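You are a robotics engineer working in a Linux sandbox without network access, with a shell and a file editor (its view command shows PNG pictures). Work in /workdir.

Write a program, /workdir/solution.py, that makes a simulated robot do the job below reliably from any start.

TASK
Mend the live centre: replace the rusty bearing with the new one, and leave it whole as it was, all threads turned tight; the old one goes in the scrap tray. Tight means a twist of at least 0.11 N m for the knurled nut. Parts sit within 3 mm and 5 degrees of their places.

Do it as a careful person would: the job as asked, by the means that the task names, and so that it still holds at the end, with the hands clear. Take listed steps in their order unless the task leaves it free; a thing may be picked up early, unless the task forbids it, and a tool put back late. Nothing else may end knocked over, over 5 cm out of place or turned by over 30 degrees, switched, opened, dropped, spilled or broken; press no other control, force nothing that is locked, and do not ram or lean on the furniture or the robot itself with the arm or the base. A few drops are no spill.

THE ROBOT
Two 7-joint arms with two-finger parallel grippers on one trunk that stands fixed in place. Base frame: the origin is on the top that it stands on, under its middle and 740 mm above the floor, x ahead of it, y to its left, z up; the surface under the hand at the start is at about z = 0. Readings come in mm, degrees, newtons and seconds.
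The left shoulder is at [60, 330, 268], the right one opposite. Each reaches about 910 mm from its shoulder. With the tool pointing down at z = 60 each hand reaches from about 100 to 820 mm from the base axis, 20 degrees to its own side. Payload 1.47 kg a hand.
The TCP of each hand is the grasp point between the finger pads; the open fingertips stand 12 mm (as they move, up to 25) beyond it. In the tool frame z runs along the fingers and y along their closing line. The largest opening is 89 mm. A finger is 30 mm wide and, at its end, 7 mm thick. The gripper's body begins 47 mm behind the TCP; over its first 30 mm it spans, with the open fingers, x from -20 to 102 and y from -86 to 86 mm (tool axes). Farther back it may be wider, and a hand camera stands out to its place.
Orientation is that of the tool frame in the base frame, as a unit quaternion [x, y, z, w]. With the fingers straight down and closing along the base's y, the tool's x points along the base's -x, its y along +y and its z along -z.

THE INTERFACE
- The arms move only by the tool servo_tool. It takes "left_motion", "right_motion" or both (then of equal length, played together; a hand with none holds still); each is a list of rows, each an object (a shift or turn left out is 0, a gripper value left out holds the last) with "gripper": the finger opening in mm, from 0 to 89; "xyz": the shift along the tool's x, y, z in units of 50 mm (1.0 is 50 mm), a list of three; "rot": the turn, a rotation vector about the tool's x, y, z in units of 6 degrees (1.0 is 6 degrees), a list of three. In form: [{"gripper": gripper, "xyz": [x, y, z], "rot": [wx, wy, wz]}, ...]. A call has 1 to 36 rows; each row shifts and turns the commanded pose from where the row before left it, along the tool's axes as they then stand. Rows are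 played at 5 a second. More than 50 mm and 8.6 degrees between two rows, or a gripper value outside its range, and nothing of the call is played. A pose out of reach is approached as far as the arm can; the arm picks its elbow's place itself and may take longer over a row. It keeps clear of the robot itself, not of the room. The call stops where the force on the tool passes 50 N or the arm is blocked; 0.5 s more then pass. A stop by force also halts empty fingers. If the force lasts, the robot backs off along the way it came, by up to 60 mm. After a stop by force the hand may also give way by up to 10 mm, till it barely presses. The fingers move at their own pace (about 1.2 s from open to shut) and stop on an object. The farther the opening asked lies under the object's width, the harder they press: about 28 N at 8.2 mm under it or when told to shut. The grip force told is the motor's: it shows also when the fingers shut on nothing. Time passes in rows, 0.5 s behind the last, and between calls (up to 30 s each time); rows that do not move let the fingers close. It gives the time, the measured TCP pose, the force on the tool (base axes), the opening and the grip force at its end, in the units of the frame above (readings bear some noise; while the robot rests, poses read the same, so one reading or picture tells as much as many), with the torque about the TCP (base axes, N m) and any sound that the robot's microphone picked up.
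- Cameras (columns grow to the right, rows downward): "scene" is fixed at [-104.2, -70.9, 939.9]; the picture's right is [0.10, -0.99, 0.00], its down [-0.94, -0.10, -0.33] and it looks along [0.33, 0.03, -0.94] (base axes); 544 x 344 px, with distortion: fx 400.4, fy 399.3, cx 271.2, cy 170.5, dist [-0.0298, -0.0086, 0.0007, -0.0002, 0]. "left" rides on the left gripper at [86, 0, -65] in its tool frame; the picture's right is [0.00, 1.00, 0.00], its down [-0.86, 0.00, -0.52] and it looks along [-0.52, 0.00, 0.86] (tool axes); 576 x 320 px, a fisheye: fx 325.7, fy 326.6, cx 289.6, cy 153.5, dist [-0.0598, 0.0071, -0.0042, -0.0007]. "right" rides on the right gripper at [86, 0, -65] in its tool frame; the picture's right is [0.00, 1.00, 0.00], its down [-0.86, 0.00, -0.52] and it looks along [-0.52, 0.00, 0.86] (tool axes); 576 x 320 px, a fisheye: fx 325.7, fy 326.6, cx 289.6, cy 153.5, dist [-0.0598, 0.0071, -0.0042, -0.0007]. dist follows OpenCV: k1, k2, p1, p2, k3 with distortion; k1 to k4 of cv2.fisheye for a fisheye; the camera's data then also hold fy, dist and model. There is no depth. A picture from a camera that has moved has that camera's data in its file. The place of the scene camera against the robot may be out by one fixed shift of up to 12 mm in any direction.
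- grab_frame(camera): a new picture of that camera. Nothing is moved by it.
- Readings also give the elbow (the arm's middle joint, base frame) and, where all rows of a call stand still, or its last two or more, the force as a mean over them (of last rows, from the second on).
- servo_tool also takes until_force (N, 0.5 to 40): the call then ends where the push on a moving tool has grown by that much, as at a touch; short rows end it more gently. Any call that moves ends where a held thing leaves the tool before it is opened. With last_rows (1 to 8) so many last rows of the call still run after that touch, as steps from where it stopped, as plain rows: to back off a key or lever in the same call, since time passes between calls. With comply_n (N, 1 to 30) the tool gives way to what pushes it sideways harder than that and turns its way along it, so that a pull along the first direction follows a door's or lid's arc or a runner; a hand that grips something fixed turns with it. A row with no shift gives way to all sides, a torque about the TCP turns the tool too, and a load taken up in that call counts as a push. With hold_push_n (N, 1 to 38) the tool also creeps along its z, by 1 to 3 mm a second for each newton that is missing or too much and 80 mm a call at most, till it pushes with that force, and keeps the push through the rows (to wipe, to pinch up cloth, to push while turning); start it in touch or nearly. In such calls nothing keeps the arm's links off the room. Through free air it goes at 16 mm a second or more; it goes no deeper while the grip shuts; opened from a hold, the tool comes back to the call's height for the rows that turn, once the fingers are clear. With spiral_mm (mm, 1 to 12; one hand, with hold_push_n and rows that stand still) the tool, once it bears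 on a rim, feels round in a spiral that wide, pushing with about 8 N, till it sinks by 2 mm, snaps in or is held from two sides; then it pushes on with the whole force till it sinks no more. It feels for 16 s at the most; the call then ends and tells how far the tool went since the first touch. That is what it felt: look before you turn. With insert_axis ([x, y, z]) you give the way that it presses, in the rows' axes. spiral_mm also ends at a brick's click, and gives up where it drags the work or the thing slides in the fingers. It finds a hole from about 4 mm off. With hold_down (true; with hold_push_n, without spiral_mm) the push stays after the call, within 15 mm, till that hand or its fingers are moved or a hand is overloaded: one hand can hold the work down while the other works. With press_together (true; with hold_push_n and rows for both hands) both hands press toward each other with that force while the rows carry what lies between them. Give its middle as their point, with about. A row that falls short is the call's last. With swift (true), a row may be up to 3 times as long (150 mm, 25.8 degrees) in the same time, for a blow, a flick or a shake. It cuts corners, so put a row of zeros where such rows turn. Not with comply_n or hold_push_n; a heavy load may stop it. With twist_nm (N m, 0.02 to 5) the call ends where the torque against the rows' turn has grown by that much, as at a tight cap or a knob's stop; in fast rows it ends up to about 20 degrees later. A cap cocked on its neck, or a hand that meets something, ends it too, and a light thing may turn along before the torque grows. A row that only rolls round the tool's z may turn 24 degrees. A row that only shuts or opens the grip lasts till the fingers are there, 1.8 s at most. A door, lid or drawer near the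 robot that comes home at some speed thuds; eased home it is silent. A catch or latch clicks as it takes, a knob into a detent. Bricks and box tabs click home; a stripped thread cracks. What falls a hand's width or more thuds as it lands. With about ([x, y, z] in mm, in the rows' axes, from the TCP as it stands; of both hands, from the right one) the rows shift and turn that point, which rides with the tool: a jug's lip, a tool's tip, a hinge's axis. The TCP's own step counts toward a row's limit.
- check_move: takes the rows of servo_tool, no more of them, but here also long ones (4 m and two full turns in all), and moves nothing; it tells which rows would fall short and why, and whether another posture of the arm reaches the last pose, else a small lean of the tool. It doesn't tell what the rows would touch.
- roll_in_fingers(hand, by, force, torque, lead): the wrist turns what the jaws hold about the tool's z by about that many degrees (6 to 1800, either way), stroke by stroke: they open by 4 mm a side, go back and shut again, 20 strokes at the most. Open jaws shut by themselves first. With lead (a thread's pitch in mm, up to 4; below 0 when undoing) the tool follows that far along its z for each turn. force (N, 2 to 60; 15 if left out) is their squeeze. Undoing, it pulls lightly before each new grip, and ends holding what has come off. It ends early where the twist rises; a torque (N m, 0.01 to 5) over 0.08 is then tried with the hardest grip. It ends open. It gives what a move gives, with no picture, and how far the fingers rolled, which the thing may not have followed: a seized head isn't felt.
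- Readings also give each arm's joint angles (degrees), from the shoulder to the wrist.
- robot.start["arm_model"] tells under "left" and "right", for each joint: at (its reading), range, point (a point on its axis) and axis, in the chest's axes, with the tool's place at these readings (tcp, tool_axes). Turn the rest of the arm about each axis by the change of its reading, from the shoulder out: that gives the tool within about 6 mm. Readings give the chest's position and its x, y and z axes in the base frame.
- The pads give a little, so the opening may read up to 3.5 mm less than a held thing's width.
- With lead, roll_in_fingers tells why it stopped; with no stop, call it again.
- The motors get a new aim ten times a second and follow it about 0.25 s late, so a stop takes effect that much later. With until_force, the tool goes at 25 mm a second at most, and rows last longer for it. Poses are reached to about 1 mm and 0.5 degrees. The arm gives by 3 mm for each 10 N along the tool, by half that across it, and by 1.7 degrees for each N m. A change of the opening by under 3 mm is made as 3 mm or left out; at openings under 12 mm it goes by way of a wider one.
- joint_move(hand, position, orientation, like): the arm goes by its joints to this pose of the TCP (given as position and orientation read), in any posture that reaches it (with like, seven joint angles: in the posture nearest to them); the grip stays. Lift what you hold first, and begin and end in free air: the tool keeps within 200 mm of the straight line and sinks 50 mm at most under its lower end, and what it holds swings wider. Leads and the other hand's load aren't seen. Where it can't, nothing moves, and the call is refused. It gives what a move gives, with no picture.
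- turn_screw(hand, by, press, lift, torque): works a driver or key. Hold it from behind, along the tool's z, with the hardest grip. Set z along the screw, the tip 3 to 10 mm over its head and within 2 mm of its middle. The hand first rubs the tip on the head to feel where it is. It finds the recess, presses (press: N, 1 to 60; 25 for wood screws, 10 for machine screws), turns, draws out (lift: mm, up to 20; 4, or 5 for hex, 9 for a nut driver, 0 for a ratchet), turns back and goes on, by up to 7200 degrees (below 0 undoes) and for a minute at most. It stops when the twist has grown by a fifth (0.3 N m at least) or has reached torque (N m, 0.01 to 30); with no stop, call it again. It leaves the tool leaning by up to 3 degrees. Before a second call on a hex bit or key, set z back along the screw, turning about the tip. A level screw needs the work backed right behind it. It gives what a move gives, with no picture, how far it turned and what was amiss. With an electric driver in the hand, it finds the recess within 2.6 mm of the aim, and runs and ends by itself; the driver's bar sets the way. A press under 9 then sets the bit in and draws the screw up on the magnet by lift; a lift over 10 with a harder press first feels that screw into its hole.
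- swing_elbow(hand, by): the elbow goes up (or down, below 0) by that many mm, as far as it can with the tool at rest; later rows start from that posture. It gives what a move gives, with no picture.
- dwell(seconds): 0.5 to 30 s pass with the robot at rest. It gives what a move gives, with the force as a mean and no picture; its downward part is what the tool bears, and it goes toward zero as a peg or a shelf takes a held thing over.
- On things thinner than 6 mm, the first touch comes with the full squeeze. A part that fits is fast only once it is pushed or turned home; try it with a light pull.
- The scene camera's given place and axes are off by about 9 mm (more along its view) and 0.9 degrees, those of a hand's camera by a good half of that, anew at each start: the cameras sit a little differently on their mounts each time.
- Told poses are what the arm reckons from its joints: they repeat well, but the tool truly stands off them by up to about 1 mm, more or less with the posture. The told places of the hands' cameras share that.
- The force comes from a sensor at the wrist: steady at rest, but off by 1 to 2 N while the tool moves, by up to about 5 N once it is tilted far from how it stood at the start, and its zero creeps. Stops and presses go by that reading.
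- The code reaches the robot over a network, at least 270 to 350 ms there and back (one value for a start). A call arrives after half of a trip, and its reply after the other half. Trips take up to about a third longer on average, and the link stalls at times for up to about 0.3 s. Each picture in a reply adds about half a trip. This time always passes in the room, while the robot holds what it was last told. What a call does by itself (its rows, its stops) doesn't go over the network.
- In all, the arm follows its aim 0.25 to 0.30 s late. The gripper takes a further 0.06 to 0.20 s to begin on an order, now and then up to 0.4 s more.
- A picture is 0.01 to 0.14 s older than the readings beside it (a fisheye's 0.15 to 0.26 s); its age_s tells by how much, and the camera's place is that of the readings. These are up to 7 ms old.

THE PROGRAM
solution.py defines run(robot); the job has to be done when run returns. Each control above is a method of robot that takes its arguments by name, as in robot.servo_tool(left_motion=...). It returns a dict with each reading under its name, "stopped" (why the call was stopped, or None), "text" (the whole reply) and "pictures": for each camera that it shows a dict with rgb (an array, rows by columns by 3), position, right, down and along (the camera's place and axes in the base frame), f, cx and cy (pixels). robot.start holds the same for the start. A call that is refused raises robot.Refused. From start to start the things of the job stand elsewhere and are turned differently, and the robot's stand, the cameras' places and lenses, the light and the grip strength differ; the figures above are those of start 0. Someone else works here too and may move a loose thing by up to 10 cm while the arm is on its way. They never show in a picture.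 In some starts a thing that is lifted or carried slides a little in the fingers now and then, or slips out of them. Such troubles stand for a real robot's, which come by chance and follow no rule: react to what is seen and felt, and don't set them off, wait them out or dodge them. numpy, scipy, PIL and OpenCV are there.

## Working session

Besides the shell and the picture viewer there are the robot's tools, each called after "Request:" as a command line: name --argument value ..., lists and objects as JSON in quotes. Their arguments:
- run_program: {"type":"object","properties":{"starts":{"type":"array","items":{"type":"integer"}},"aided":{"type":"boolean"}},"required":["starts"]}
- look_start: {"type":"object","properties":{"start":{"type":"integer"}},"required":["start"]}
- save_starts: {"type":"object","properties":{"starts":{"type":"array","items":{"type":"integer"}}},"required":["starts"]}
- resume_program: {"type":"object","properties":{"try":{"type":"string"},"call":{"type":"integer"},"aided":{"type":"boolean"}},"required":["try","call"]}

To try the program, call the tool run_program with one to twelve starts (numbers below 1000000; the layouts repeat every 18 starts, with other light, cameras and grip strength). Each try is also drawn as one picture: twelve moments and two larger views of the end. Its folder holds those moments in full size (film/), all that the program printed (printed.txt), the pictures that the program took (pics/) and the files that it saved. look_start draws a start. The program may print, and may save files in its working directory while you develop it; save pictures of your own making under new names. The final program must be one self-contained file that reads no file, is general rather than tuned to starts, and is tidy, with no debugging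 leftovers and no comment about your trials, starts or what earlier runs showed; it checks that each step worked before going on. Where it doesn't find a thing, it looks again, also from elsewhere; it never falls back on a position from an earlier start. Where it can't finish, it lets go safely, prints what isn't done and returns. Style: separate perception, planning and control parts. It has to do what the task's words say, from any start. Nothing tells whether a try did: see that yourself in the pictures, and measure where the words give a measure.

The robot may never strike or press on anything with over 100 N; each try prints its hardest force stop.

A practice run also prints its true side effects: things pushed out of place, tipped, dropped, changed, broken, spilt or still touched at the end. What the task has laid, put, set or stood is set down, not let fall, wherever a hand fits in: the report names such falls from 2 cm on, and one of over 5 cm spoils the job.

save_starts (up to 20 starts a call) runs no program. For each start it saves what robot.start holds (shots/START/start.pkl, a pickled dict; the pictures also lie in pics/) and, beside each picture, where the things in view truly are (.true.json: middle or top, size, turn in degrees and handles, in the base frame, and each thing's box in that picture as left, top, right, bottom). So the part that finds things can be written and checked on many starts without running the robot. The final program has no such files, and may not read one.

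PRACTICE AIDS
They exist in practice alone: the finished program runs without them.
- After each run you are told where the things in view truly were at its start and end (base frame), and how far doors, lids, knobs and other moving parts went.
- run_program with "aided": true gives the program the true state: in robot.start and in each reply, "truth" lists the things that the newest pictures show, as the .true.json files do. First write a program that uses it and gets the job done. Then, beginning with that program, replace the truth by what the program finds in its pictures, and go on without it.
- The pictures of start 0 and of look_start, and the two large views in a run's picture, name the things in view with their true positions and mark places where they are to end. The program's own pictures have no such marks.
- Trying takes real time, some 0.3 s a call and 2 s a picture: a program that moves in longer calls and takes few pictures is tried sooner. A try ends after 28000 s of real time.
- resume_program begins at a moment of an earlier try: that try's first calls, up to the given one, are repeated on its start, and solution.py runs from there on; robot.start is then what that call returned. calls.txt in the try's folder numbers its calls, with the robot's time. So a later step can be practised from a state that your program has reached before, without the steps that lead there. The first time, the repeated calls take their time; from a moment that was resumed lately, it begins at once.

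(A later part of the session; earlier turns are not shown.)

```bash
cd /workdir && sed -n 381,740p src/e_job.py; cat dev/hooks.py
```

```text
            if quality > least:
                return seen
        return None

    def check_hold(self, arm):
        """See how the part sits in the fingers now. Returns the picture."""
        view = arm.look()
        hold, quality = find_in_hand(view, arm.hold, self.plan.stand)
        if quality > 0.3:
            arm.hold = hold
        return view

    def set_down(self, arm, pose):
        """Lower the held part from above the pose till it bears on the floor, let go and rise."""
        floor = (pose.tcp + pose.axes @ arm.hold.place.middle)[2] - arm.hold.part.depth(pose.axes @ arm.hold.place.axis)
        self.check_hold(arm)
        part = arm.hold.part
        touched = arm.lower(arm.held_bottom - floor - 10, step=5, force=5) or arm.lower(16)
        if arm.held_bottom > floor + 4:
            self.check_hold(arm)
        if not touched or arm.held_bottom > floor + (6 if abs(pose.lean) < 25 else 18):
            self.plan.blocked.append(arm.held_place.middle)
            raise Setback(f'the {part.name} did not come down on a free floor')
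        released = self.lost[part] = arm.held_place
        arm.open(approach_opening(part))
        self.rise(arm)
        standing = Place(at_height(released.middle, floor + part.height / 2), UP)
        seen = self.see_again(arm.look(), part, standing) if released.tilt < 22 else None
        if seen:
            self.plan.loose[part] = seen
            del self.lost[part]

    def lay_aside(self, arm, taker=None, near=None):
        """Set the held part on a free spot of the mat that the taker, by default the worker, reaches."""
        taker, near = taker or self.worker, self.plan.stand.middle if near is None else near
        poses = self.plan.free_layings(arm.linkage, arm.pose, arm.hold, near, taker.linkage, self.lean_of(taker))
        self.set_down(arm, self.go(arm, poses, above=HOVER))

    def grip_on_spindle(self, arm, hold):
        """Shut the fingers on a part of the stack. They centre on it, which tells where the axis lies along their closing line."""
        zero, stand = arm.force, self.plan.stand
        arm.shut_on(hold)
        arm.yield_sideways(zero)
        closing = direction(arm.pose.heading + 90)
        self.plan.stand = replace(stand, middle=stand.middle + 0.4 * closing * np.clip((arm.tcp - stand.middle) @ closing, -1.5, 1.5))

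    def lift_off(self, part):
        """Take the topmost part off the spindle."""
        arm, plan = self.worker, self.plan
        self.use(arm)
        arm.open(approach_opening(part))
        hold = grasp_hold(part, self.lean)
        pose = self.go(arm, plan.spindle_poses(arm.linkage, arm.pose, hold, part.seat), above=ABOVE_TIP + 6 - part.seat)
        place, quality = find_on_shaft(arm.look(), part, plan.stand)
        if quality > FAINTLY_SEEN and place.tilt >= 8:
            self.lost[part] = place
            return self.take(arm, part, place, self.go(arm, plan.grasps(arm.linkage, arm.pose, part, place, self.lean), above=HOVER))
        if quality > FAINTLY_SEEN and place.middle[2] - part.height / 2 > part.seat + (2.5 if part is NUT else 6):
            pose = hold.pose_for(at_height(plan.stand.middle, place.middle[2]), pose.heading, pose.lean)
        arm.settle(pose.at_height(arm.aimed.tcp[2]))
        if arm.lower(arm.aimed.tcp[2] - pose.tcp[2], step=4, force=6) and arm.tcp[2] > pose.tcp[2] + 2.5:
            self.lost[part] = part.seated(plan.stand.middle)
            raise Setback(f'the fingers met something on their way to the {part.name}')
        zero = arm.force
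        try:
            self.grip_on_spindle(arm, hold)
        except Setback:
            self.lost[part] = part.seated(plan.stand.middle)
            if quality < WELL_SEEN:
                self.missed.add(part)
            raise
        if part is NUT:
            self.unscrew(arm, pose.tcp[2] - hold.pose_for(NUT.seated(plan.stand.middle).middle, 0, self.lean).tcp[2])
        arm.hold, _ = learn_hold(arm.look(), arm.hold, plan.stand)
        plan.remove(part)
        for _ in range(5):
            if not arm.lower(arm.held_bottom - ABOVE_TIP, step=4, force=14):
                return
            arm.yield_sideways(zero)
        plan.stack.append(part)
        arm.open(approach_opening(part))
        raise Setback(f'the {part.name} sticks on the spindle')

    def in_hand(self, part, preferred):
        """Get the part into a hand from wherever it is. Returns the arm."""
        arm = self.active
        if arm.hold and arm.hold.part is not part:
            self.lay_aside(arm)
        if arm.hold:
            return arm
        if part in self.lost:
            self.find(part)
        if part in self.plan.stack:
            self.lift_off(part)
            return self.worker
        return self.pick(part, preferred)

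    def bring_to_worker(self, part):
        """Get the part into the worker's hand, held so that it can go on the spindle."""
        for _ in range(5):
            arm = self.in_hand(part, self.worker)
            self.check_hold(arm)
            if arm is self.worker and self.holds_well(arm):
                return
            self.lay_aside(arm)
        raise Setback(f'the {part.name} does not come to sit well in the fingers')

    def holds_well(self, arm):
        part = arm.hold.part
        offset = arm.hold.place.middle - grasp_hold(part, self.lean).place.middle
        return (not arm.hold.by_faces and abs(arm.hold.upright_lean - self.lean) < 4
                and abs(offset[0]) < 6 and -3 < offset[2] < 0.45 * min(part.height, 20))

    # ---- the steps

    def strip(self, part):
        """Take a part off the spindle and see it standing on the mat, out of the way."""
        plan = self.plan
        for _ in range(4):
            if part in self.lost:
                self.find(part)
            place = plan.loose.get(part)
            if place and place.tilt < 8 and level_distance(place.middle, plan.stand.middle) > 60 + part.radius:
                return
            self.lay_aside(self.in_hand(part, self.worker))
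        raise Setback(f'the {part.name} does not come to stand on the mat')

    def scrap(self):
        """Set the rusty bearing down in the tray, by way of the mat and the other arm if need be."""
        plan = self.plan
        for _ in range(4):
            taker = self.tray_arm()
            arm = self.in_hand(RUSTY, taker)
            if arm is taker:
                self.find_tray(arm)
                poses = plan.tray_layings(arm.linkage, arm.pose, arm.hold)
                if poses:
                    pose = self.go(arm, poses, above=HOVER)
                    tray, score = plan.bench.find_rectangle([arm.look()], 'red', TRAY_TOP / 2, TRAY_SIZE, near=plan.tray.middle)
                    if score < 0.2 or tray.distance(arm.held_place.middle) > -RUSTY.radius - 4:
                        continue
                    self.set_down(arm, pose)
                    if RUSTY in self.lost:
                        self.find(RUSTY)
                    if self.in_tray():
                        return
                    continue
            self.lay_aside(arm, taker=self.tray_arm(), near=(plan.stand.middle + plan.tray.middle) / 2)
        raise Setback('the rusty bearing does not come to lie in the tray')

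    def tray_arm(self):
        """The arm that reaches well into the tray, the worker if it does."""
        tray = self.plan.tray
        spots = tray.middle + grid(around(40, 5), around(40, 5), [0])
        spots = spots[tray.distance(spots) < -RUSTY.radius - 20]
        slack = {arm: np.minimum(arm.linkage.slack_above(spots, 30), arm.linkage.slack_above(spots, 90)).max() for arm in self.arms}
        return self.worker if slack[self.worker] > 12 else max(slack, key=slack.get)

    def in_tray(self):
        place = self.plan.loose.get(RUSTY)
        return place is not None and place.middle[2] < TRAY_TOP and self.plan.tray.distance(place.middle) < -10

    def check_tray(self):
        arm = self.active
        arm.open(FULL_OPENING)
        self.find_tray(self.arm_for(self.plan.tray.middle, arm))
        place, quality = find_lying([self.active.look()], RUSTY, self.plan, near=self.plan.tray.middle, within=90)
        if quality > FAINTLY_SEEN:
            self.plan.loose[RUSTY] = place
        else:
            self.lost[RUSTY] = Place(self.plan.tray.middle, UP)
            self.find(RUSTY)
        if not self.in_tray():
            self.scrap()

    def line_up(self, part):
        """Hold the part upright just over the tip of the spindle, both measured in the same picture."""
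        arm, plan = self.worker, self.plan
        self.bring_to_worker(part)
        pose = self.go(arm, plan.spindle_poses(arm.linkage, arm.pose, arm.hold, part.seat), above=ABOVE_TIP - part.seat)
        view = self.check_hold(arm)
        if not self.holds_well(arm):
            raise Setback(f'the {part.name} has shifted in the fingers')
        seen, quality = align_stand(view, plan.stand, plan.stack, 2)
        ahead = direction(pose.heading)
        axis = plan.stand.middle + 0.5 * (quality > 0.4) * ahead * ((seen.middle - plan.stand.middle) @ ahead)
        arm.settle(arm.hold.pose_for(at_height(axis, TIP_TOP + 5 + part.height / 2), pose.heading, arm.hold.upright_lean))

    def thread_on(self, arm, depth):
        """Lower the held part along the spindle till its underside bears at about this height. Where it
        catches on an edge, lean on that and step the way it pushes; on a flat, try a little to each side."""
        zero, home, part = arm.force, arm.aimed, arm.hold.part
        nudges = (size * direction(home.heading + angle) for size in (1.8, 3.4) for angle in (0.0, 180, 90, 270))
        for _ in range(24):
            touched = arm.lower(arm.held_bottom - depth + 6, step=1.25)
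            if arm.held_bottom > depth + 1.5 or not touched:
                self.check_hold(arm)
            if touched and arm.held_bottom < depth + 1.5:
                return
            if arm.held_bottom < depth + 1.5 or abs(arm.hold.upright_lean - home.lean) > 9:
                break
            arm.feel([arm.aimed.shifted(-1.2 * UP)], 1)
            push = arm.force - zero
            if np.hypot(*push[:2]) > 0.6:
                arm.feel([arm.aimed.shifted(0.8 * unit(push * (1, 1, 0))).at_height(arm.tcp[2] + 0.6)], 1)
            elif push[2] > 1.5:
                nudge = next(nudges, None)
                if nudge is None:
                    break
                arm.feel([arm.aimed.shifted(3.5 * UP), home.shifted(nudge).at_height(arm.aimed.tcp[2] + 3.5)], 1.5)
        met_no_thread = part is NUT and arm.held_bottom < depth - 2
        self.rise(arm)
        self.lay_aside(arm)
        if met_no_thread and NUT in self.plan.loose:
            self.plan.loose[NUT] = Place(self.plan.loose[NUT].middle, -UP)
            raise Setback('the nut is upside down')
        raise Setback(f'the {part.name} does not go down the spindle')

    def fit(self, part):
        arm = self.worker
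        self.line_up(part)
        self.thread_on(arm, part.seat)
        arm.open(approach_opening(part))
        self.plan.stack.append(part)
        self.rise(arm)
        place, quality = find_on_shaft(arm.look(), part, self.plan.stand)
        if quality > WELL_SEEN and place.middle[2] - part.height / 2 > part.seat + 6:
            raise Setback(f'the {part.name} is not down on its seat')

    # ---- the nut

    def nut_pose(self, heading, rise):
        """The pose that holds the nut when it stands this far above its seat."""
        return grasp_hold(NUT, self.lean).pose_for(NUT.seated(self.plan.stand.middle).middle + rise * UP, heading, self.lean)

    def turn_nut(self, arm, turn, turn_step=8.4, **options):
        """Turn the held nut about the spindle (anticlockwise above zero), following the thread.
        Returns how far the hand turned, and whether it was stopped."""
        start, before = arm.aimed, arm.pose.heading
        middle = start.tcp + start.axes @ arm.hold.place.middle
        shares = np.linspace(0, turn, math.ceil(abs(turn) / min(turn_step, 8.0)) + 1)[1:]
        stopped = arm.feel([arm.hold.pose_for(middle + share / 360 * THREAD_PITCH * UP, start.heading + share, start.lean)
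                            for share in shares], 5, **options)
        return turn / 2 + wrap(arm.pose.heading - before - turn / 2), stopped

    def regrip_nut(self, arm, heading, rise):
        arm.open(NUT.width + 9)
        goal = self.nut_pose(heading, rise)
        turn = arm.linkage.twist(goal.tcp, heading) - arm.linkage.twist(arm.tcp, arm.aimed.heading)
        arm.follow([[self.nut_pose(heading - left, rise) for left in np.linspace(turn, 0, math.ceil(abs(turn) / 8) + 2)[1:]]])
        if level_distance(arm.tcp, goal.tcp) > 0.7:
            arm.settle(goal)
        self.grip_on_spindle(arm, grasp_hold(NUT, self.lean))

    def nut_is_caught(self, arm):
        """A light pull tells whether the thread holds the nut."""
        start = arm.aimed
        caught = arm.lower(-5, force=4.5)
        if caught:
            arm.feel([start], 2)
        return caught

    def nut_window(self, arm):
        window = self.plan.spindle_window(arm.linkage, NUT, self.lean)
        return window[0], window[-1]

    def unscrew(self, arm, rise):
        """Turn the nut off stroke by stroke; it ends held and free."""
        first, last = self.nut_window(arm)
        while rise < THREAD_LENGTH + 3 * THREAD_PITCH:
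            if rise > THREAD_LENGTH - 2 * THREAD_PITCH and not self.nut_is_caught(arm):
                return
            if wrap(arm.pose.heading - (first + last) / 2) > (first - last) / 2 + 10:
                self.regrip_nut(arm, first, min(rise, THREAD_LENGTH))
            turned, _ = self.turn_nut(arm, last - first)
            rise += max(turned, 20) / 360 * THREAD_PITCH
        arm.open(approach_opening(NUT))
        raise Setback('the nut does not come off')

    def fasten(self):
        """Start the nut on its thread, run it down and turn it tight."""
        arm, plan = self.worker, self.plan
        if NUT not in plan.stack or NUT in self.lost:
            self.line_up(NUT)
            self.thread_on(arm, NUT.seat + THREAD_LENGTH - 0.3)
            arm.feel([arm.aimed.shifted(-1.0 * UP)], 1)
            plan.stack.append(NUT)
            rise = float(THREAD_LENGTH)
        else:
            rise = self.nut_rise()
            arm.open(approach_opening(NUT))
            pose = self.go(arm, plan.spindle_poses(arm.linkage, arm.pose, grasp_hold(NUT, self.lean), NUT.seat + rise), above=25)
            arm.lower(25, step=2.5, force=6)
            arm.shut_on(grasp_hold(NUT, self.lean))
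        try:
            self.run_down(arm, rise)
            torque = self.tighten(arm)
        finally:
            arm.open(NUT.width + 12)
        self.rise(arm)
        rise = self.nut_rise()
        if torque < LEAST_TORQUE or rise > 2.5:
            raise Setback(f'the nut took {torque:.2f} N m and stands {rise:.1f} mm above its seat')
        print(f'The nut was turned tight with {torque:.2f} N m.')

    def nut_rise(self):
        """How far the nut is seen to stand above its seat."""
        place = self.see_on_shaft(NUT) or self.see_on_shaft(NUT)
        if place is None:
            self.lost[NUT] = NUT.seated(self.plan.stand.middle)
            raise Setback('the nut is not seen on the spindle')
        return float(np.clip(place.middle[2] - NUT.height / 2 - NUT.seat, 0, THREAD_LENGTH + 3))

    def run_down(self, arm, rise):
        """Turn the nut down its thread till it is snug."""
        first, last = self.nut_window(arm)
        caught, total = False, 0.0
        while total < (THREAD_LENGTH / THREAD_PITCH + 3) * 360:
            turn = (first - last) / 2 - wrap(arm.pose.heading - (first + last) / 2)
            turned, stopped = self.turn_nut(arm, min(turn, -5), twist_nm=SNUG_TORQUE)
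            total -= min(turned, -20)
            rise = max(0.0, rise + turned / 360 * THREAD_PITCH)
            if stopped and rise < 2 * THREAD_PITCH:
                return
            if not caught and total > 170:
                caught = self.nut_is_caught(arm)
                if not caught:
                    rise = THREAD_LENGTH
                    arm.lower(7)
                    arm.feel([arm.aimed.shifted(-1.0 * UP)], 1)
                    if total > 900:
                        self.lost[NUT] = NUT.seated(self.plan.stand.middle)
                        raise Setback('the nut does not catch its thread')
                    self.turn_nut(arm, last - first)
                    continue
            self.regrip_nut(arm, last, rise)
        raise Setback('the nut does not come snug')

    def tighten(self, arm):
        """Turn on in small steps, reading the torque at rest after each. Returns the highest reading."""
        first, last = self.nut_window(arm)
        best = 0.0
        for _ in range(3):
            self.regrip_nut(arm, min(last, (first + last) / 2 + 30), 0.0)
            zero = arm.torque[2]
            for _ in range(20):
                self.turn_nut(arm, -3 if best < 0.1 else -1.5)
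                best = max(best, float(arm.torque[2] - zero))
                if best >= TIGHT_TORQUE:
                    return best
            if best >= LEAST_TORQUE:
                break
        return best


def run(robot):
    Job(robot).run()


# ---------------------------------------------------------------- practice hooks
import pickle, time, traceback, os
np.set_printoptions(suppress=True, linewidth=220, precision=1)
_log=open('log.txt','w'); _T={'t':0,'n':0,'truth':{},'calls':0}
_print=print
def L(*a):
    _log.write(f"[{_T['t']:.0f} c{_T['calls']}] "+' '.join(str(x) for x in a)+'\n'); _log.flush()
def print(*a):
    _print(f"[{_T['t']:.0f} c{_T['calls']}]",*a); L('!!',*a)
def fmt(x):
    if isinstance(x,Place): return f"P{x.middle}t{x.tilt:.0f}@{bearing_of(x.axis):.0f}"
    if isinstance(x,Pose): return f"{x.tcp}h{wrap(x.heading):.0f}l{x.lean:.0f}"
    if isinstance(x,Hold): return f"H{x.place.middle}u{x.upright_lean:.1f}"+(f"s{x.sight.middle}u{Hold(x.part,x.sight).upright_lean:.1f}" if x.sight else '')
    if isinstance(x,(Stand,Rectangle)): return f"{x.middle}a{x.angle:.1f}"
    if isinstance(x,(Part,Arm)): return x.name
    if isinstance(x,View): return f"v{x.n}"
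    if isinstance(x,(float,np.floating)): return f"{x:.2f}"
    if isinstance(x,(tuple,list)): return '('+' '.join(fmt(y) for y in x[:3])+')'
    if isinstance(x,(np.ndarray,int,bool,str,np.bool_)) or x is None: return str(x)
    return '.'
class Spy:
    def __init__(s,r): s.r=r; s.start=r.start; s.Refused=r.Refused; s.last=r.start
    def __getattr__(s,k):
        def f(**a):
            _T['calls']+=1
            rep=getattr(s.r,k)(**a)
            if 'left_position' in rep: s.last=rep; _T['t']=rep['t']
            tr=rep.get('truth')
            if tr and k=='grab_frame':
                for t in (tr['things'] if isinstance(tr,dict) else tr): _T['truth'][t['name']]=t
            if k=='grab_frame':
                _T['n']+=1; p=dict(rep['pictures'][a['camera']]); _T['pend']={'pic':p,'truth':tr,'last':{k:v for k,v in s.last.items() if k not in('pictures','arm_model','truth','text')}}
            elif k=='check_move':
                if any('short' in x for x in rep): L('   check:',rep['text'].split('\n')[0][:200])
            else:
                h=a.get('hand') or [x for x in a if x.endswith('_motion')][0][:-7]
                R=Rotation.from_quat(rep[h+'_orientation']).as_matrix()
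                L('    ',k[:5],h[0],len(a.get(h+'_motion',[])),{x:v for x,v in a.items() if x in('until_force','twist_nm')} or '',np.array(rep[h+'_position']),f"h{bearing_of(R[:,0]):.0f} l{np.degrees(np.arcsin(R[2,0])):.1f} F",np.array(rep[h+'_contact_force']),'Tz',rep[h+'_ft_torque'][2],'op',rep[h+'_opening'],'q',np.round(rep[h+'_joint angles']).astype(int),(rep['stopped'] or '')[:50],[l for l in rep['text'].split('\n') if not l.startswith(('t:','left','right','chest','stopped','truth'))] or '')
            return rep
        return f
_look=Arm.look
def look(s):
    v=_look(s); v.n=_T['n']; d=_T['pend']; d['mount']=s.camera.mount.copy(); d['mat']=s.camera.mat_colour.copy(); d['hand']=s.name; d['t']=_T['t']; d['call']=_T['calls']
    d['hold']=s.hold and (s.hold.part.name,s.hold.place.middle,s.hold.place.axis); d['sight']=s.hold and s.hold.sight and (s.hold.sight.middle,s.hold.sight.axis)
    pl=_T['job'].plan
    if pl: d['stand']=(pl.stand.middle,pl.stand.angle); d['stack']=[p.name for p in pl.stack]; d['tray']=(pl.tray.middle,pl.tray.angle)
    d['pic']['rgb']=None; pickle.dump(d,open(f'v{v.n:03d}.pkl','wb')); return v
Arm.look=look
def _flat(a): return [y for x in a for y in (x if isinstance(x,list) and x and isinstance(x[0],View) else [x])]
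def _wrap(owner,name,enter=False):
    g=globals(); f=getattr(owner,name) if owner else g[name]
    def w(*a,**k):
        args=a[1:] if owner else a
        if enter: L('>',name,*[fmt(x) for x in args])
        t=time.process_time(); r=f(*a,**k)
        if not enter:
            part=next((x.part if isinstance(x,Hold) else x for x in args if isinstance(x,(Part,Hold))),None); tr=part and _T['truth'].get(part.name)
            L('  =',name,*[fmt(x) for x in _flat(args) if isinstance(x,(View,Part,str))],'->',fmt(r),(f"TRUE{tr['centre']}t{tr['tilt']}"+(f"inhand{(np.array(tr['centre'])-args[0].tcp)@args[0].axes}" if name in('find_in_hand','learn_hold') else '')) if tr else '',f'{time.process_time()-t:.1f}s')
        return r
    setattr(owner,name,w) if owner else g.__setitem__(name,w)
for n in('align_stand','calibrate','find_lying','find_on_shaft','find_in_hand','learn_hold'): _wrap(None,n)
_wrap(BenchMap,'find_rectangle')
for n in('inspect','study_stand','nut_window','nut_is_caught','tighten','nut_rise'): _wrap(Job,n)
for n in('attempt','find','pick','take','set_down','lay_aside','lift_off','line_up','thread_on','unscrew','run_down','find_tray','withdraw','push_clear','straighten'): _wrap(Job,n,True)
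def run(robot):
    job=_T['job']=Job(Spy(robot))
    try: job.run()
    except Exception: _print(traceback.format_exc()[-1500:]); L(traceback.format_exc())
    L('END mount',[a.camera.mount for a in job.arms],'cpu',time.process_time())
```

Request:
run_program --starts '[61,68,65,49,56,64,58,59,63,66]' --aided true

```text
start 61: the program ran to its end; ended at 1162 s after 453 calls; force stops 0; side effects: none; picture: runs/032_start61/film.png
truly, at the start (base frame, mm): new bearing middle [133.0, 88.0, 6.0], turned 27.0 degrees; steel cone middle [175.0, 190.0, 74.0], turned -90.0 degrees; knurled nut middle [175.0, 190.0, 107.0], turned -90.0 degrees; centre scrap top [143.0, -121.0, 4.0], turned -62.0 degrees; leaflet middle [527.0, 205.0, 133.0], turned -72.0 degrees; tool box lid middle [569.0, 660.0, 167.0], turned to -0.0 degrees (shut 0.0, open 105.0); bearing box middle [530.0, -140.0, 11.0], turned -104.0 degrees; tool box middle [570.0, 660.0, 62.0], turned -88.0 degrees
truly, at the end (base frame, mm): steel cone middle [175.0, 190.0, 74.0], turned -91.0 degrees; knurled nut middle [175.0, 190.0, 107.0], turned -78.0 degrees; rusty bearing middle [146.0, -111.0, 10.0], turned -136.0 degrees; centre scrap top [143.0, -121.0, 4.0], turned -62.0 degrees; scrap tray middle [143.0, -121.0, 14.0], turned -62.0 degrees; bearing box middle [530.0, -140.0, 11.0], turned -104.0 degrees
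truly, parts that move: tool box lid turns from 0 (shut) to 105 (open) degrees: -0 at the start, -0 to -0 on the way, -0 at the end
[710 c294] Trying to fit the sealed bearing: the sealed bearing slipped out of the fingers.
[1146 c446] The nut was turned tight with 0.21 N m.
[1153 c451] The live centre is mended and the rusty bearing lies in the scrap tray.

start 68: the program ran to its end; ended at 1006 s after 408 calls; force stops 0; side effects: none; picture: runs/032_start68/film.png
truly, at the start (base frame, mm): new bearing middle [104.0, 162.0, 6.0], turned 29.0 degrees; steel cone middle [225.0, 90.0, 74.0], turned -90.0 degrees; knurled nut middle [225.0, 90.0, 107.0], turned -90.0 degrees; centre scrap top [154.0, -60.0, 4.0], turned -121.0 degrees; tool box lid middle [619.0, 560.0, 167.0], turned to -0.0 degrees (shut 0.0, open 105.0); leaflet middle [582.0, 104.0, 133.0], turned -78.0 degrees; tool box middle [620.0, 560.0, 62.0], turned -88.0 degrees; scrap tray middle [154.0, -60.0, 14.0], turned -121.0 degrees
truly, at the end (base frame, mm): new bearing middle [225.0, 90.0, 56.0], turned -64.0 degrees; steel cone middle [225.0, 90.0, 74.0], turned -90.0 degrees; knurled nut middle [225.0, 90.0, 107.0], turned -68.0 degrees; rusty bearing middle [152.0, -68.0, 10.0], turned -39.0 degrees; centre scrap top [154.0, -60.0, 4.0], turned -121.0 degrees; scrap tray middle [154.0, -60.0, 14.0], turned -121.0 degrees
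truly, parts that move: tool box lid turns from 0 (shut) to 105 (open) degrees: -0 at the start, -0 to -0 on the way, -0 at the end
[991 c401] The nut was turned tight with 0.19 N m.
[998 c406] The live centre is mended and the rusty bearing lies in the scrap tray.

start 65: the program ran to its end; ended at 1365 s after 638 calls; force stops 0; side effects: none; picture: runs/032_start65/film.png
truly, at the start (base frame, mm): new bearing middle [286.0, 268.0, 6.0], turned -162.0 degrees; steel cone middle [175.0, 290.0, 74.0], turned -90.0 degrees; knurled nut middle [175.0, 290.0, 107.0], turned -90.0 degrees; centre scrap top [211.0, 85.0, 4.0], turned 147.0 degrees; bearing box middle [530.0, -40.0, 11.0], turned -104.0 degrees; leaflet middle [462.0, 300.0, 133.0], turned -95.0 degrees; tool box lid middle [569.0, 760.0, 167.0], turned to -0.0 degrees (shut 0.0, open 105.0); scrap tray middle [211.0, 85.0, 14.0], turned 147.0 degrees
truly, at the end (base frame, mm): new bearing middle [175.0, 290.0, 56.0], turned 72.0 degrees; steel cone middle [175.0, 290.0, 74.0], turned -94.0 degrees; knurled nut middle [175.0, 290.0, 107.0], turned -134.0 degrees; rusty bearing middle [207.0, 85.0, 10.0], turned -49.0 degrees; centre scrap top [211.0, 85.0, 4.0], turned 147.0 degrees; bearing box middle [530.0, -40.0, 11.0], turned -104.0 degrees
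truly, parts that move: tool box lid turns from 0 (shut) to 105 (open) degrees: -0 at the start, -0 to -0 on the way, -0 at the end
[1350 c631] The nut was turned tight with 0.24 N m.
[1357 c636] The live centre is mended and the rusty bearing lies in the scrap tray.

start 49: the program ran to its end; ended at 1339 s after 586 calls; force stops 0; side effects: none; picture: runs/032_start49/film.png
truly, at the start (base frame, mm): new bearing middle [247.0, 212.0, 6.0], turned 8.0 degrees; steel cone middle [175.0, 290.0, 74.0], turned -90.0 degrees; knurled nut middle [175.0, 290.0, 107.0], turned -90.0 degrees; centre scrap top [195.0, 71.0, 4.0], turned 26.0 degrees; leaflet middle [480.0, 233.0, 133.0], turned -93.0 degrees; bearing box middle [530.0, -40.0, 11.0], turned -104.0 degrees; scrap tray middle [195.0, 71.0, 14.0], turned 26.0 degrees; tool box lid middle [569.0, 760.0, 167.0], turned to -0.0 degrees (shut 0.0, open 105.0)
truly, at the end (base frame, mm): new bearing middle [175.0, 290.0, 56.0], turned 12.0 degrees; steel cone middle [174.0, 290.0, 74.0], turned 161.0 degrees; knurled nut middle [175.0, 290.0, 107.0], turned -84.0 degrees; rusty bearing middle [189.0, 72.0, 10.0], turned -109.0 degrees; centre scrap top [195.0, 71.0, 4.0], turned 26.0 degrees; scrap tray middle [195.0, 71.0, 14.0], turned 26.0 degrees
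truly, parts that move: tool box lid turns from 0 (shut) to 105 (open) degrees: -0 at the start, -0 to -0 on the way, -0 at the end
[844 c376] Trying to fit the steel cone: the steel cone slipped out of the fingers.
[1323 c579] The nut was turned tight with 0.21 N m.
[1331 c584] The live centre is mended and the rusty bearing lies in the scrap tray.

start 56: the program ran to its end; ended at 1104 s after 448 calls; force stops 0; side effects: none; picture: runs/032_start56/film.png
truly, at the start (base frame, mm): new bearing middle [379.0, 218.0, 6.0], turned -165.0 degrees; steel cone middle [329.0, 293.0, 74.0], turned -135.0 degrees; knurled nut middle [329.0, 293.0, 107.0], turned -135.0 degrees; centre scrap top [116.0, 138.0, 4.0], turned 111.0 degrees; leaflet middle [518.0, 144.0, 133.0], turned -138.0 degrees; scrap tray middle [116.0, 138.0, 14.0], turned 111.0 degrees
truly, at the end (base frame, mm): steel cone middle [329.0, 293.0, 74.0], turned -134.0 degrees; knurled nut middle [329.0, 293.0, 107.0], turned -173.0 degrees; rusty bearing middle [122.0, 122.0, 10.0], turned -147.0 degrees; centre scrap top [116.0, 138.0, 4.0], turned 111.0 degrees; bearing box middle [346.0, -191.0, 11.0], turned -149.0 degrees
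[1024 c410] The nut was turned tight with 0.21 N m.
[1096 c446] The live centre is mended and the rusty bearing lies in the scrap tray.

start 64: the program ran to its end; ended at 1298 s after 530 calls; force stops 0; side effects: none; picture: runs/032_start64/film.png
truly, at the start (base frame, mm): new bearing middle [294.0, -291.0, 6.0], turned 95.0 degrees; steel cone middle [225.0, -260.0, 74.0], turned -90.0 degrees; knurled nut middle [225.0, -260.0, 107.0], turned -90.0 degrees; centre scrap top [186.0, -540.0, 4.0], turned -72.0 degrees; tool box lid middle [619.0, 210.0, 167.0], turned to -0.0 degrees (shut 0.0, open 105.0); leaflet middle [484.0, -253.0, 133.0], turned -94.0 degrees; tool box middle [620.0, 210.0, 62.0], turned -88.0 degrees; scrap tray middle [186.0, -540.0, 14.0], turned -72.0 degrees; bearing box middle [580.0, -590.0, 11.0], turned -104.0 degrees
truly, at the end (base frame, mm): steel cone middle [225.0, -260.0, 74.0], turned -85.0 degrees; knurled nut middle [225.0, -260.0, 107.0], turned 0.0 degrees; rusty bearing middle [185.0, -540.0, 10.0], turned 122.0 degrees; centre scrap top [186.0, -540.0, 4.0], turned -72.0 degrees; leaflet middle [484.0, -253.0, 133.0], turned -94.0 degrees
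truly, parts that move: tool box lid turns from 0 (shut) to 105 (open) degrees: -0 at the start, -0 to -0 on the way, -0 at the end
[602 c247] Trying to lay the rusty bearing in the scrap tray: the rusty bearing slipped out of the fingers.
[648 c270] Trying to lay the rusty bearing in the scrap tray: the rusty bearing slipped out of the fingers.
[1260 c513] The nut was turned tight with 0.23 N m.
[1290 c528] The live centre is mended and the rusty bearing lies in the scrap tray.

start 58: the program ran to its end; ended at 989 s after 392 calls; force stops 0; side effects: none; picture: runs/032_start58/film.png
truly, at the start (base frame, mm): new bearing middle [379.0, 67.0, 6.0], turned -155.0 degrees; steel cone middle [225.0, 140.0, 74.0], turned -90.0 degrees; knurled nut middle [225.0, 140.0, 107.0], turned -90.0 degrees; centre scrap top [165.0, -41.0, 4.0], turned -85.0 degrees; leaflet middle [577.0, 88.0, 133.0], turned -100.0 degrees; scrap tray middle [165.0, -41.0, 14.0], turned -85.0 degrees; tool box lid middle [619.0, 610.0, 167.0], turned to -0.0 degrees (shut 0.0, open 105.0)
truly, at the end (base frame, mm): new bearing middle [225.0, 140.0, 56.0], turned -134.0 degrees; steel cone middle [225.0, 140.0, 74.0], turned -90.0 degrees; knurled nut middle [225.0, 140.0, 107.0], turned -73.0 degrees; rusty bearing middle [165.0, -44.0, 10.0], turned -132.0 degrees; centre scrap top [165.0, -41.0, 4.0], turned -85.0 degrees; scrap tray middle [165.0, -41.0, 14.0], turned -85.0 degrees
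truly, parts that move: tool box lid turns from 0 (shut) to 105 (open) degrees: -0 at the start, -0 to -0 on the way, -0 at the end
[974 c385] The nut was turned tight with 0.25 N m.
[981 c390] The live centre is mended and the rusty bearing lies in the scrap tray.

start 59: the program ran to its end; ended at 969 s after 386 calls; force stops 0; side effects: none; picture: runs/032_start59/film.png
truly, at the start (base frame, mm): new bearing middle [318.0, 85.0, 6.0], turned 66.0 degrees; steel cone middle [225.0, 40.0, 74.0], turned -90.0 degrees; knurled nut middle [225.0, 40.0, 107.0], turned -90.0 degrees; centre scrap top [209.0, -151.0, 4.0], turned -67.0 degrees; leaflet middle [553.0, -1.0, 133.0], turned -76.0 degrees; scrap tray middle [209.0, -151.0, 14.0], turned -67.0 degrees
truly, at the end (base frame, mm): new bearing middle [225.0, 40.0, 56.0], turned 42.0 degrees; steel cone middle [225.0, 39.0, 74.0], turned -90.0 degrees; knurled nut middle [225.0, 40.0, 107.0], turned -69.0 degrees; rusty bearing middle [215.0, -151.0, 10.0], turned -126.0 degrees; centre scrap top [209.0, -151.0, 4.0], turned -67.0 degrees; leaflet middle [553.0, -1.0, 133.0], turned -76.0 degrees; scrap tray middle [209.0, -151.0, 14.0], turned -67.0 degrees
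truly, parts that move: tool box lid turns from 0 (shut) to 105 (open) degrees: -0 at the start, -0 to -0 on the way, -0 at the end
[954 c379] The nut was turned tight with 0.25 N m.
[961 c384] The live centre is mended and the rusty bearing lies in the scrap tray.

start 63: the program ran to its end; ended at 1057 s after 418 calls; force stops 0; side effects: none; picture: runs/032_start63/film.png
truly, at the start (base frame, mm): new bearing middle [280.0, -100.0, 6.0], turned -91.0 degrees; steel cone middle [225.0, 40.0, 74.0], turned -90.0 degrees; knurled nut middle [225.0, 40.0, 107.0], turned -90.0 degrees; centre scrap top [251.0, -226.0, 4.0], turned -118.0 degrees; leaflet middle [509.0, 47.0, 133.0], turned -79.0 degrees; scrap tray middle [251.0, -226.0, 14.0], turned -118.0 degrees; bearing box middle [580.0, -290.0, 11.0], turned -104.0 degrees
truly, at the end (base frame, mm): steel cone middle [225.0, 40.0, 74.0], turned -110.0 degrees; knurled nut middle [225.0, 40.0, 107.0], turned -69.0 degrees; rusty bearing middle [254.0, -222.0, 10.0], turned -165.0 degrees; centre scrap top [251.0, -226.0, 4.0], turned -118.0 degrees; leaflet middle [509.0, 47.0, 133.0], turned -79.0 degrees
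[974 c380] The nut was turned tight with 0.20 N m.
[1048 c416] The live centre is mended and the rusty bearing lies in the scrap tray.

start 66: the program ran to its end; ended at 1026 s after 411 calls; force stops 0; side effects: none; picture: runs/032_start66/film.png
truly, at the start (base frame, mm): new bearing middle [122.0, 116.0, 6.0], turned 164.0 degrees; steel cone middle [225.0, 40.0, 74.0], turned -90.0 degrees; knurled nut middle [225.0, 40.0, 107.0], turned -90.0 degrees; centre scrap top [155.0, -110.0, 4.0], turned -86.0 degrees; leaflet middle [565.0, 32.0, 133.0], turned -86.0 degrees; scrap tray middle [155.0, -110.0, 14.0], turned -86.0 degrees; tool box lid middle [619.0, 510.0, 167.0], turned to -0.0 degrees (shut 0.0, open 105.0); bearing box middle [580.0, -290.0, 11.0], turned -104.0 degrees
truly, at the end (base frame, mm): new bearing middle [225.0, 40.0, 56.0], turned -170.0 degrees; steel cone middle [225.0, 40.0, 74.0], turned -90.0 degrees; knurled nut middle [225.0, 40.0, 107.0], turned -68.0 degrees; rusty bearing middle [153.0, -116.0, 10.0], turned -127.0 degrees; centre scrap top [155.0, -110.0, 4.0], turned -86.0 degrees; leaflet middle [565.0, 32.0, 133.0], turned -86.0 degrees; scrap tray middle [155.0, -110.0, 14.0], turned -86.0 degrees
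truly, parts that move: tool box lid turns from 0 (shut) to 105 (open) degrees: -0 at the start, -0 to -0 on the way, -0 at the end
[1010 c404] The nut was turned tight with 0.20 N m.
[1018 c409] The live centre is mended and the rusty bearing lies in the scrap tray.
```

```bash
cd /workdir && cp -r src dev/src_bak3 && sed -n 1,290p src/b_perception.py
```

```text
# ======================================================================================
# Perception: pictures of the hand cameras in, places of things out
# ======================================================================================

def ramp(value, zero, one):
    return np.clip((value - zero) / (one - zero), 0, 1)


class Camera:
    """What is learnt about one hand camera: the colour of the mat in it, and how it sits on its
    mount (a shift and a turn in its own axes)."""

    def __init__(self):
        self.mat_colour = np.array([-0.32, 0.01, 4.7])
        self.mount = np.zeros(6)

    @property
    def calibrated(self):
        return self.mount.any()


class View:
    """One fisheye picture with its colour classes and edges."""

    def __init__(self, picture, camera, tcp, axes, opening, hold=None):
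        self.camera, self.tcp, self.axes = camera, tcp, axes
        self.told_place = np.array(picture['position'], float)
        self.told_axes = Rotation.from_matrix(np.array([picture[k] for k in ('right', 'down', 'along')]).T).as_matrix()
        self.focal = np.array([picture['f'], picture['fy']])
        self.centre = np.array([picture['cx'], picture['cy']])
        self.distortion = np.array(picture['dist'], float)
        rgb = np.asarray(picture['rgb'], np.float32)
        logs = np.log(cv2.GaussianBlur(rgb, (0, 0), 0.8) + 4)
        self.lightness, self.colours = logs[..., 1].copy(), self._classify(logs)
        self.tones = cv2.GaussianBlur(np.sqrt(rgb / 255 + 0.01), (0, 0), 0.6)
        across, along = (cv2.Sobel(self.tones, cv2.CV_32F, *order) / 8 for order in ((1, 0), (0, 1)))
        tensor = np.dstack([(a * b).sum(-1) for a, b in ((across, across), (across, along), (along, along))])
        self.edge_tensor = cv2.GaussianBlur(tensor, (0, 0), 0.7)
        self.everywhere = np.pad(np.ones(np.subtract(rgb.shape[:2], 6), np.float32), 3)
        self.beyond_hand = self.everywhere * self._not_hand(opening, hold)

    def _classify(self, logs):
        """Colour classes from 0 to 1. The mat gives the white balance and the brightness."""
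        tints = np.dstack([logs[..., 0] - logs[..., 1], logs[..., 2] - logs[..., 1], logs[..., 1]])
        teal = (np.abs(tints - self.camera.mat_colour) < (0.16, 0.16, 0.9)).all(-1)
        if teal.mean() > 0.1:
            self.camera.mat_colour = np.median(tints[teal], 0)
        red, blue, light = np.moveaxis(tints - self.camera.mat_colour + (-0.32, 0.01, 0), -1, 0).astype(np.float32)
        neutral = ramp(red, -0.22, -0.14) * ramp(red, 0.3, 0.2) * ramp(np.abs(blue), 0.3, 0.2)
        return {
            'mat': ramp(np.abs(red + 0.32), 0.14, 0.1) * ramp(np.abs(blue - 0.01), 0.09, 0.06) * ramp(light, -1.2, -1),
            'red': ramp(red, 0.5, 0.7) * ramp(blue, -0.35, -0.2),
            'rust': ramp(red + 0.35 * blue, 0.1, 0.25) * ramp(blue, -0.2, -0.35),
            'brass': ramp(red + 0.35 * blue, 0.25, 0.1) * ramp(blue, -0.3, -0.5),
            'blue': ramp(blue, 0.15, 0.3) * ramp(red, 0.15, 0),
            'steel': neutral * ramp(light, -0.6, -0.3),
            'grey': neutral * ramp(light, 0.3, 0.1),
            'black': cv2.medianBlur(np.maximum(neutral * ramp(light, 0.15, 0), ramp(light, -1.1, -1.35) * ramp(red, 0.3, 0.2)), 5),
        }

    def _not_hand(self, opening, hold):
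        """Zero where the fingers, or what they hold, hide the room."""
        tip, inner = finger_reach(opening) + 3, opening / 2 - 3
        bodies = [[(x, side * (inner + y), z) for x in (-19, 19) for y, z in ((0, tip), (14, tip), (0, -30), (45, -30))]
                  for side in (-1, 1)]
        if hold:
            bodies.append(1.15 * hold.part.outline.points @ axes_along(hold.place.axis).T + hold.place.middle)
        mask = np.ones(self.tones.shape[:2], np.uint8)
        for body in bodies:
            pixels = self.project(np.array(body, float) @ self.axes.T + self.tcp)
            cv2.fillConvexPoly(mask, cv2.convexHull(np.round(pixels).astype(np.int32)), 0)
        return mask

    def pose(self, mount=None):
        mount = self.camera.mount if mount is None else mount
        return self.told_place + self.told_axes @ mount[:3], self.told_axes @ turn_matrix(mount[3:])

    @property
    def eye(self):
        return self.pose()[0]

    def project(self, points, mount=None):
        eye, axes = self.pose(mount)
        local = (points - eye) @ axes
        off_axis = np.hypot(local[..., 0], local[..., 1]) + 1e-9
        angle = np.minimum(np.arctan2(off_axis, local[..., 2]), 1.4)
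        bent = angle * np.polyval([*self.distortion[::-1], 1], angle ** 2)
        return local[..., :2] * (bent / off_axis)[..., None] * self.focal + self.centre

    def on_level(self, pixels, height):
        """Where the rays through these pixels meet the level at this height."""
        eye, axes = self.pose()
        bent = (pixels - self.centre) / self.focal
        size = angle = np.linalg.norm(bent, axis=-1, keepdims=True)
        for _ in range(6):
            angle = size / np.polyval([*self.distortion[::-1], 1], angle ** 2)
        rays = np.concatenate([unit(bent) * np.sin(angle), np.cos(angle)], -1) @ axes.T
        return eye + rays * (height - eye[2]) / np.minimum(rays[..., 2:], -1e-3)

    def pixels_per_mm(self, point):
        return self.focal[0] / np.linalg.norm(point - self.eye, axis=-1)

    @staticmethod
    def sample(image, pixels, interpolation=cv2.INTER_LINEAR):
        """The values of an image at an array of pixels of any shape; zero outside."""
        flat = pixels.reshape(-1, 2).astype(np.float32)
        block = np.pad(flat, ((0, 1024 - len(flat) % 1024), (0, 0))).reshape(-1, 1024, 2)
        values = cv2.remap(image, block, None, interpolation)
        return values.reshape(-1, *image.shape[2:])[:len(flat)].reshape(pixels.shape[:-1] + image.shape[2:])

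    def trace(self, outline, shifts=np.zeros(3), held=False):
        """Pixels and pixel normals of an outline, which of its points are in view and which are sure."""
        points = outline.points + shifts[..., None, :]
        pixels = self.project(points)
        tangents = unit(self.project(points + 0.1 * outline.tangents) - pixels)
        facing = np.einsum('...mk,mfk->...mf', unit(self.eye - points), outline.normals) > 0.12
        shown = self.sample(self.everywhere if held else self.beyond_hand, pixels) > 0.99
        telling = held | (outline.normals[..., 2] > outline.least_rises)
        return pixels, tangents[..., ::-1] * (1, -1), shown & facing.any(-1), shown & (facing & telling).any(-1)

    def edge_strength(self, pixels, normals):
        """From 0 to 1: how clearly an edge with these normals runs through these pixels."""
        xx, xy, yy = np.moveaxis(self.sample(self.edge_tensor, pixels), -1, 0)
        across = xx * normals[..., 0] ** 2 + 2 * xy * normals[..., 0] * normals[..., 1] + yy * normals[..., 1] ** 2
        excess = np.maximum(np.sqrt(np.abs(across)) - np.sqrt(np.abs(xx + yy - across)), 0)
        return excess / (excess + 0.025)

    def nearest_edges(self, pixels, normals, span):
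        """For each pixel the offset along its normal to the best edge within the span, and a weight."""
        offsets = np.arange(-span - 1, span + 1.01, 0.5)
        tones = self.sample(self.tones, pixels[:, None] + offsets[:, None] * normals[:, None], cv2.INTER_CUBIC)
        slope, offsets = np.linalg.norm(tones[:, 2:] - tones[:, :-2], axis=-1), offsets[2:-2]
        before, middle, after = slope[:, :-2], slope[:, 1:-1], slope[:, 2:]
        peaks = middle * ((middle >= after) & (middle > before))
        best = np.arange(len(pixels)), np.argmax(peaks * np.exp(-1.1 * (offsets / span) ** 2), 1)
        bend = np.minimum(before[best] - 2 * middle[best] + after[best], -1e-9)
        return offsets[best[1]] + np.clip((before[best] - after[best]) / (4 * bend), -0.25, 0.25), ramp(peaks[best], 0.008, 0.03)


# ---- fitting outlines to edges --------------------------------------------------------

def grid(*ranges):
    """All combinations of the values in the ranges, one to a row."""
    return np.stack(np.meshgrid(*ranges, indexing='ij'), -1).reshape(-1, len(ranges)).astype(float)


def around(span, step):
    count = round(span / step)
    return np.arange(-count, count + 1) * step


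def outline_scores(view, outline, shifts, held=False):
    """How well the outline lies on edges, for each of many shifts."""
    pixels, normals, shown, sure = view.trace(outline, shifts, held)
    weights = 0.25 * shown + 0.75 * sure
    return (weights * view.edge_strength(pixels, normals)).sum(-1) / (weights.sum(-1) + 4)


def fit_edges(layout, start, expected, spread, spans=(3, 2, 1.5, 1.5), held=False):
    """Fit parameters so that outlines lie on the edges of pictures.

    layout(parameters) gives a list of (view, outline, mount or None); `expected` and `spread` are
    the prior. Returns the parameters and the share of the sure points that found an edge."""
    def misses(parameters):
        return np.concatenate([((view.project(outline.points, mount) - edge) * normal).sum(-1)
                               for (view, outline, mount), (edge, normal, _, _) in zip(layout(parameters), matches)])

    parameters, spread = np.array(start, float), np.array(spread, float)
    view, outline, _ = layout(parameters)[0]
    blur = 0.4 + 0.25 * view.pixels_per_mm(outline.points.mean(0))  # the rims are rounded
    for span in spans:
        matches = []
        for view, outline, mount in layout(parameters):
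            _, normals, shown, sure = view.trace(outline, held=held)
            pixels = view.project(outline.points, mount)
            offsets, weights = view.nearest_edges(pixels, normals, max(span, 2.2 * blur))
            matches.append((pixels + offsets[:, None] * normals, normals, weights * (0.5 * shown + 0.5 * sure), sure))
        weights, sure = (np.concatenate([match[k] for match in matches]) for k in (2, 3))
        miss = misses(parameters)
        slopes = np.stack([(misses(parameters + step) - miss) / 0.02 for step in 0.02 * np.eye(len(parameters))], 1)
        for scale in (span, span / 2, span / 4):
            trust = weights / (1 + (miss / max(scale, 0.7 * blur)) ** 2)
            step = np.linalg.solve(slopes.T @ (slopes * trust[:, None]) + np.diag(spread ** -2),
                                   (expected - parameters) / spread ** 2 - slopes.T @ (trust * miss))
            parameters, miss = parameters + step, miss + slopes @ step
    return parameters, float((weights * ramp(np.abs(miss), 2 * blur, blur))[sure].sum() / (sure.sum() + 2))


# ---- the stand and the stack on it ----------------------------------------------------

@dataclass(frozen=True)
class Stand:
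    """The place of the spindle's axis and the turn of its plate."""
    middle: np.ndarray
    angle: float

    @property
    def plate(self):
        return Rectangle(self.middle, self.angle, PLATE_SIZE)

    def hides(self, stack, eye, points):
        """Whether the stand, or a part on it, lies between the eye and each point."""
        heights = np.arange(PLATE_TOP + 0.5, 120, 1.0)
        radii = np.zeros_like(heights)
        for radius, bottom, top in STAND_SOLIDS:
            radii = np.maximum(radii, radius * ((heights > bottom) & (heights < top)))
        for part in stack:
            wall = np.array([corner[:2] for corner in part.profile if corner[0] > 0.5 * part.radius][::-1])
            own = heights - part.seat - part.height / 2
            radii = np.maximum(radii, np.interp(own, wall[:, 1], wall[:, 0]) * (np.abs(own) < part.height / 2))
        share = (heights - points[:, 2:]) / (eye[2] - points[:, 2:])
        rays = points[:, None] + share[..., None] * (eye - points)[:, None]
        return ((heights > points[:, 2:] + 0.4) & (level_distance(rays, self.middle) < radii - 0.3)).any(1)

    def outline(self, stack, eye):
        """What shows of the stand and its stack from this eye, about the foot of the spindle."""
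        def disc(radius, top, count):
            return Outline.of_profile([(0, top, 'any'), (radius, top, None)], count)

        turn = turn_matrix(UP * self.angle)
        pieces = [disc(BOLT_RADIUS, BOLT_TOP, 12).moved(turn @ (x * BOLTS[0], y * BOLTS[1], 0))
                  for x in (-1, 1) for y in (-1, 1)]
        pieces += [disc(radius, top, 24) for radius, _, top in STAND_SOLIDS[:2]]
        pieces += [part.outline.moved(part.seated(np.zeros(2)).middle) for part in stack]
        whole = Outline.join(pieces)
        return whole.only(~self.hides(stack, eye, whole.points + at_height(self.middle, 0)))


def align_stand(view, stand, stack, span):
    """Find the stand near the given one in one picture. Returns it with the quality of the fit;
    the height of its middle tells how far the picture's heights are out."""
    step = 1.6 / view.pixels_per_mm(at_height(stand.middle, 50))
    for shifts, turns in ((grid(around(span, step), around(span, step), around(0.6 * span, 14)), [0]),
                          (grid(*[around(2 * step, step)] * 2, around(span / 2, 2 * step)), around(min(span, 12), 1.5))):
        trials = [replace(stand, angle=stand.angle + turn) for turn in turns]
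        scores = np.array([outline_scores(view, trial.outline(stack, view.eye), stand.middle + shifts) for trial in trials])
        turn, shift = np.unravel_index(np.argmax(scores), scores.shape)
        stand = Stand(stand.middle + shifts[shift], trials[turn].angle)
    outline, start = stand.outline(stack, view.eye), np.r_[stand.middle, 0]
    found, quality = fit_edges(lambda p: [(view, outline.moved(p[:3], turn_matrix(UP * p[3])), None)],
                               start, start * (1, 1, 0, 1), (span, span, span / 2, span / 2))
    return Stand(found[:3], stand.angle + found[3]), quality


def calibrate(camera, sightings, stack):
    """Fit the camera's mount and the stand together, from (view, stand as that view shows it) pairs."""
    stand = Stand(at_height(np.mean([seen.middle for _, seen in sightings], 0), 0),
                  float(np.median([seen.angle for _, seen in sightings])))
    spread = np.array([4, 4, 8, 0.6, 0.6, 0.6, 20, 20, 5])
    expected = np.r_[np.zeros(6), stand.middle[:2], 0]
    outlines = [stand.outline(stack, view.eye) for view, _ in sightings]
    targets = [view.project(outline.moved(seen.middle, turn_matrix(UP * (seen.angle - stand.angle))).points)
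               for (view, seen), outline in zip(sightings, outlines)]

    def layout(p):
        return [(view, outline.moved(at_height(p[6:], 0), turn_matrix(UP * p[8])), p[:6])
                for (view, _), outline in zip(sightings, outlines)]

    def misses(p):
        return np.concatenate([(view.project(outline.points, mount) - target).ravel() / 3
                               for (view, outline, mount), target in zip(layout(p), targets)] + [(p - expected) / spread])

    rough = least_squares(misses, expected, loss='soft_l1').x
    found, quality = fit_edges(layout, rough, expected, spread)
    camera.mount = found[:6]
    return Stand(at_height(found[6:], 0), stand.angle + found[8]), quality


# ---- the bench from above -------------------------------------------------------------

class BenchMap:
    """A plan of the bench, gathered from pictures: where bare mat was seen, and how things look."""
    CELL, CORNER, SHAPE = 4.0, np.array([-300.0, -1100.0]), (320, 550)

    def __init__(self):
        self.cells = self.CORNER + self.CELL * grid(*map(np.arange, self.SHAPE)).reshape(*self.SHAPE, 2)
        self.mat = np.zeros(self.SHAPE, bool)

    def rectify(self, view, colour, height):
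        """A colour class of a picture laid on the level at this height, and where it is known."""
        points = np.dstack([self.cells, np.full(self.SHAPE, height)])
        pixels = view.project(points)
        known = view.sample(view.beyond_hand, pixels) * (level_distance(points, view.eye) < 1.7 * view.eye[2])
        return view.sample(view.colours[colour], pixels) * known, known

    def add(self, view):
        seen = (self.rectify(view, 'mat', 0)[0] > 0.5).astype(np.uint8)
        self.mat |= cv2.morphologyEx(seen, cv2.MORPH_OPEN, np.ones((3, 3), np.uint8)) > 0
```

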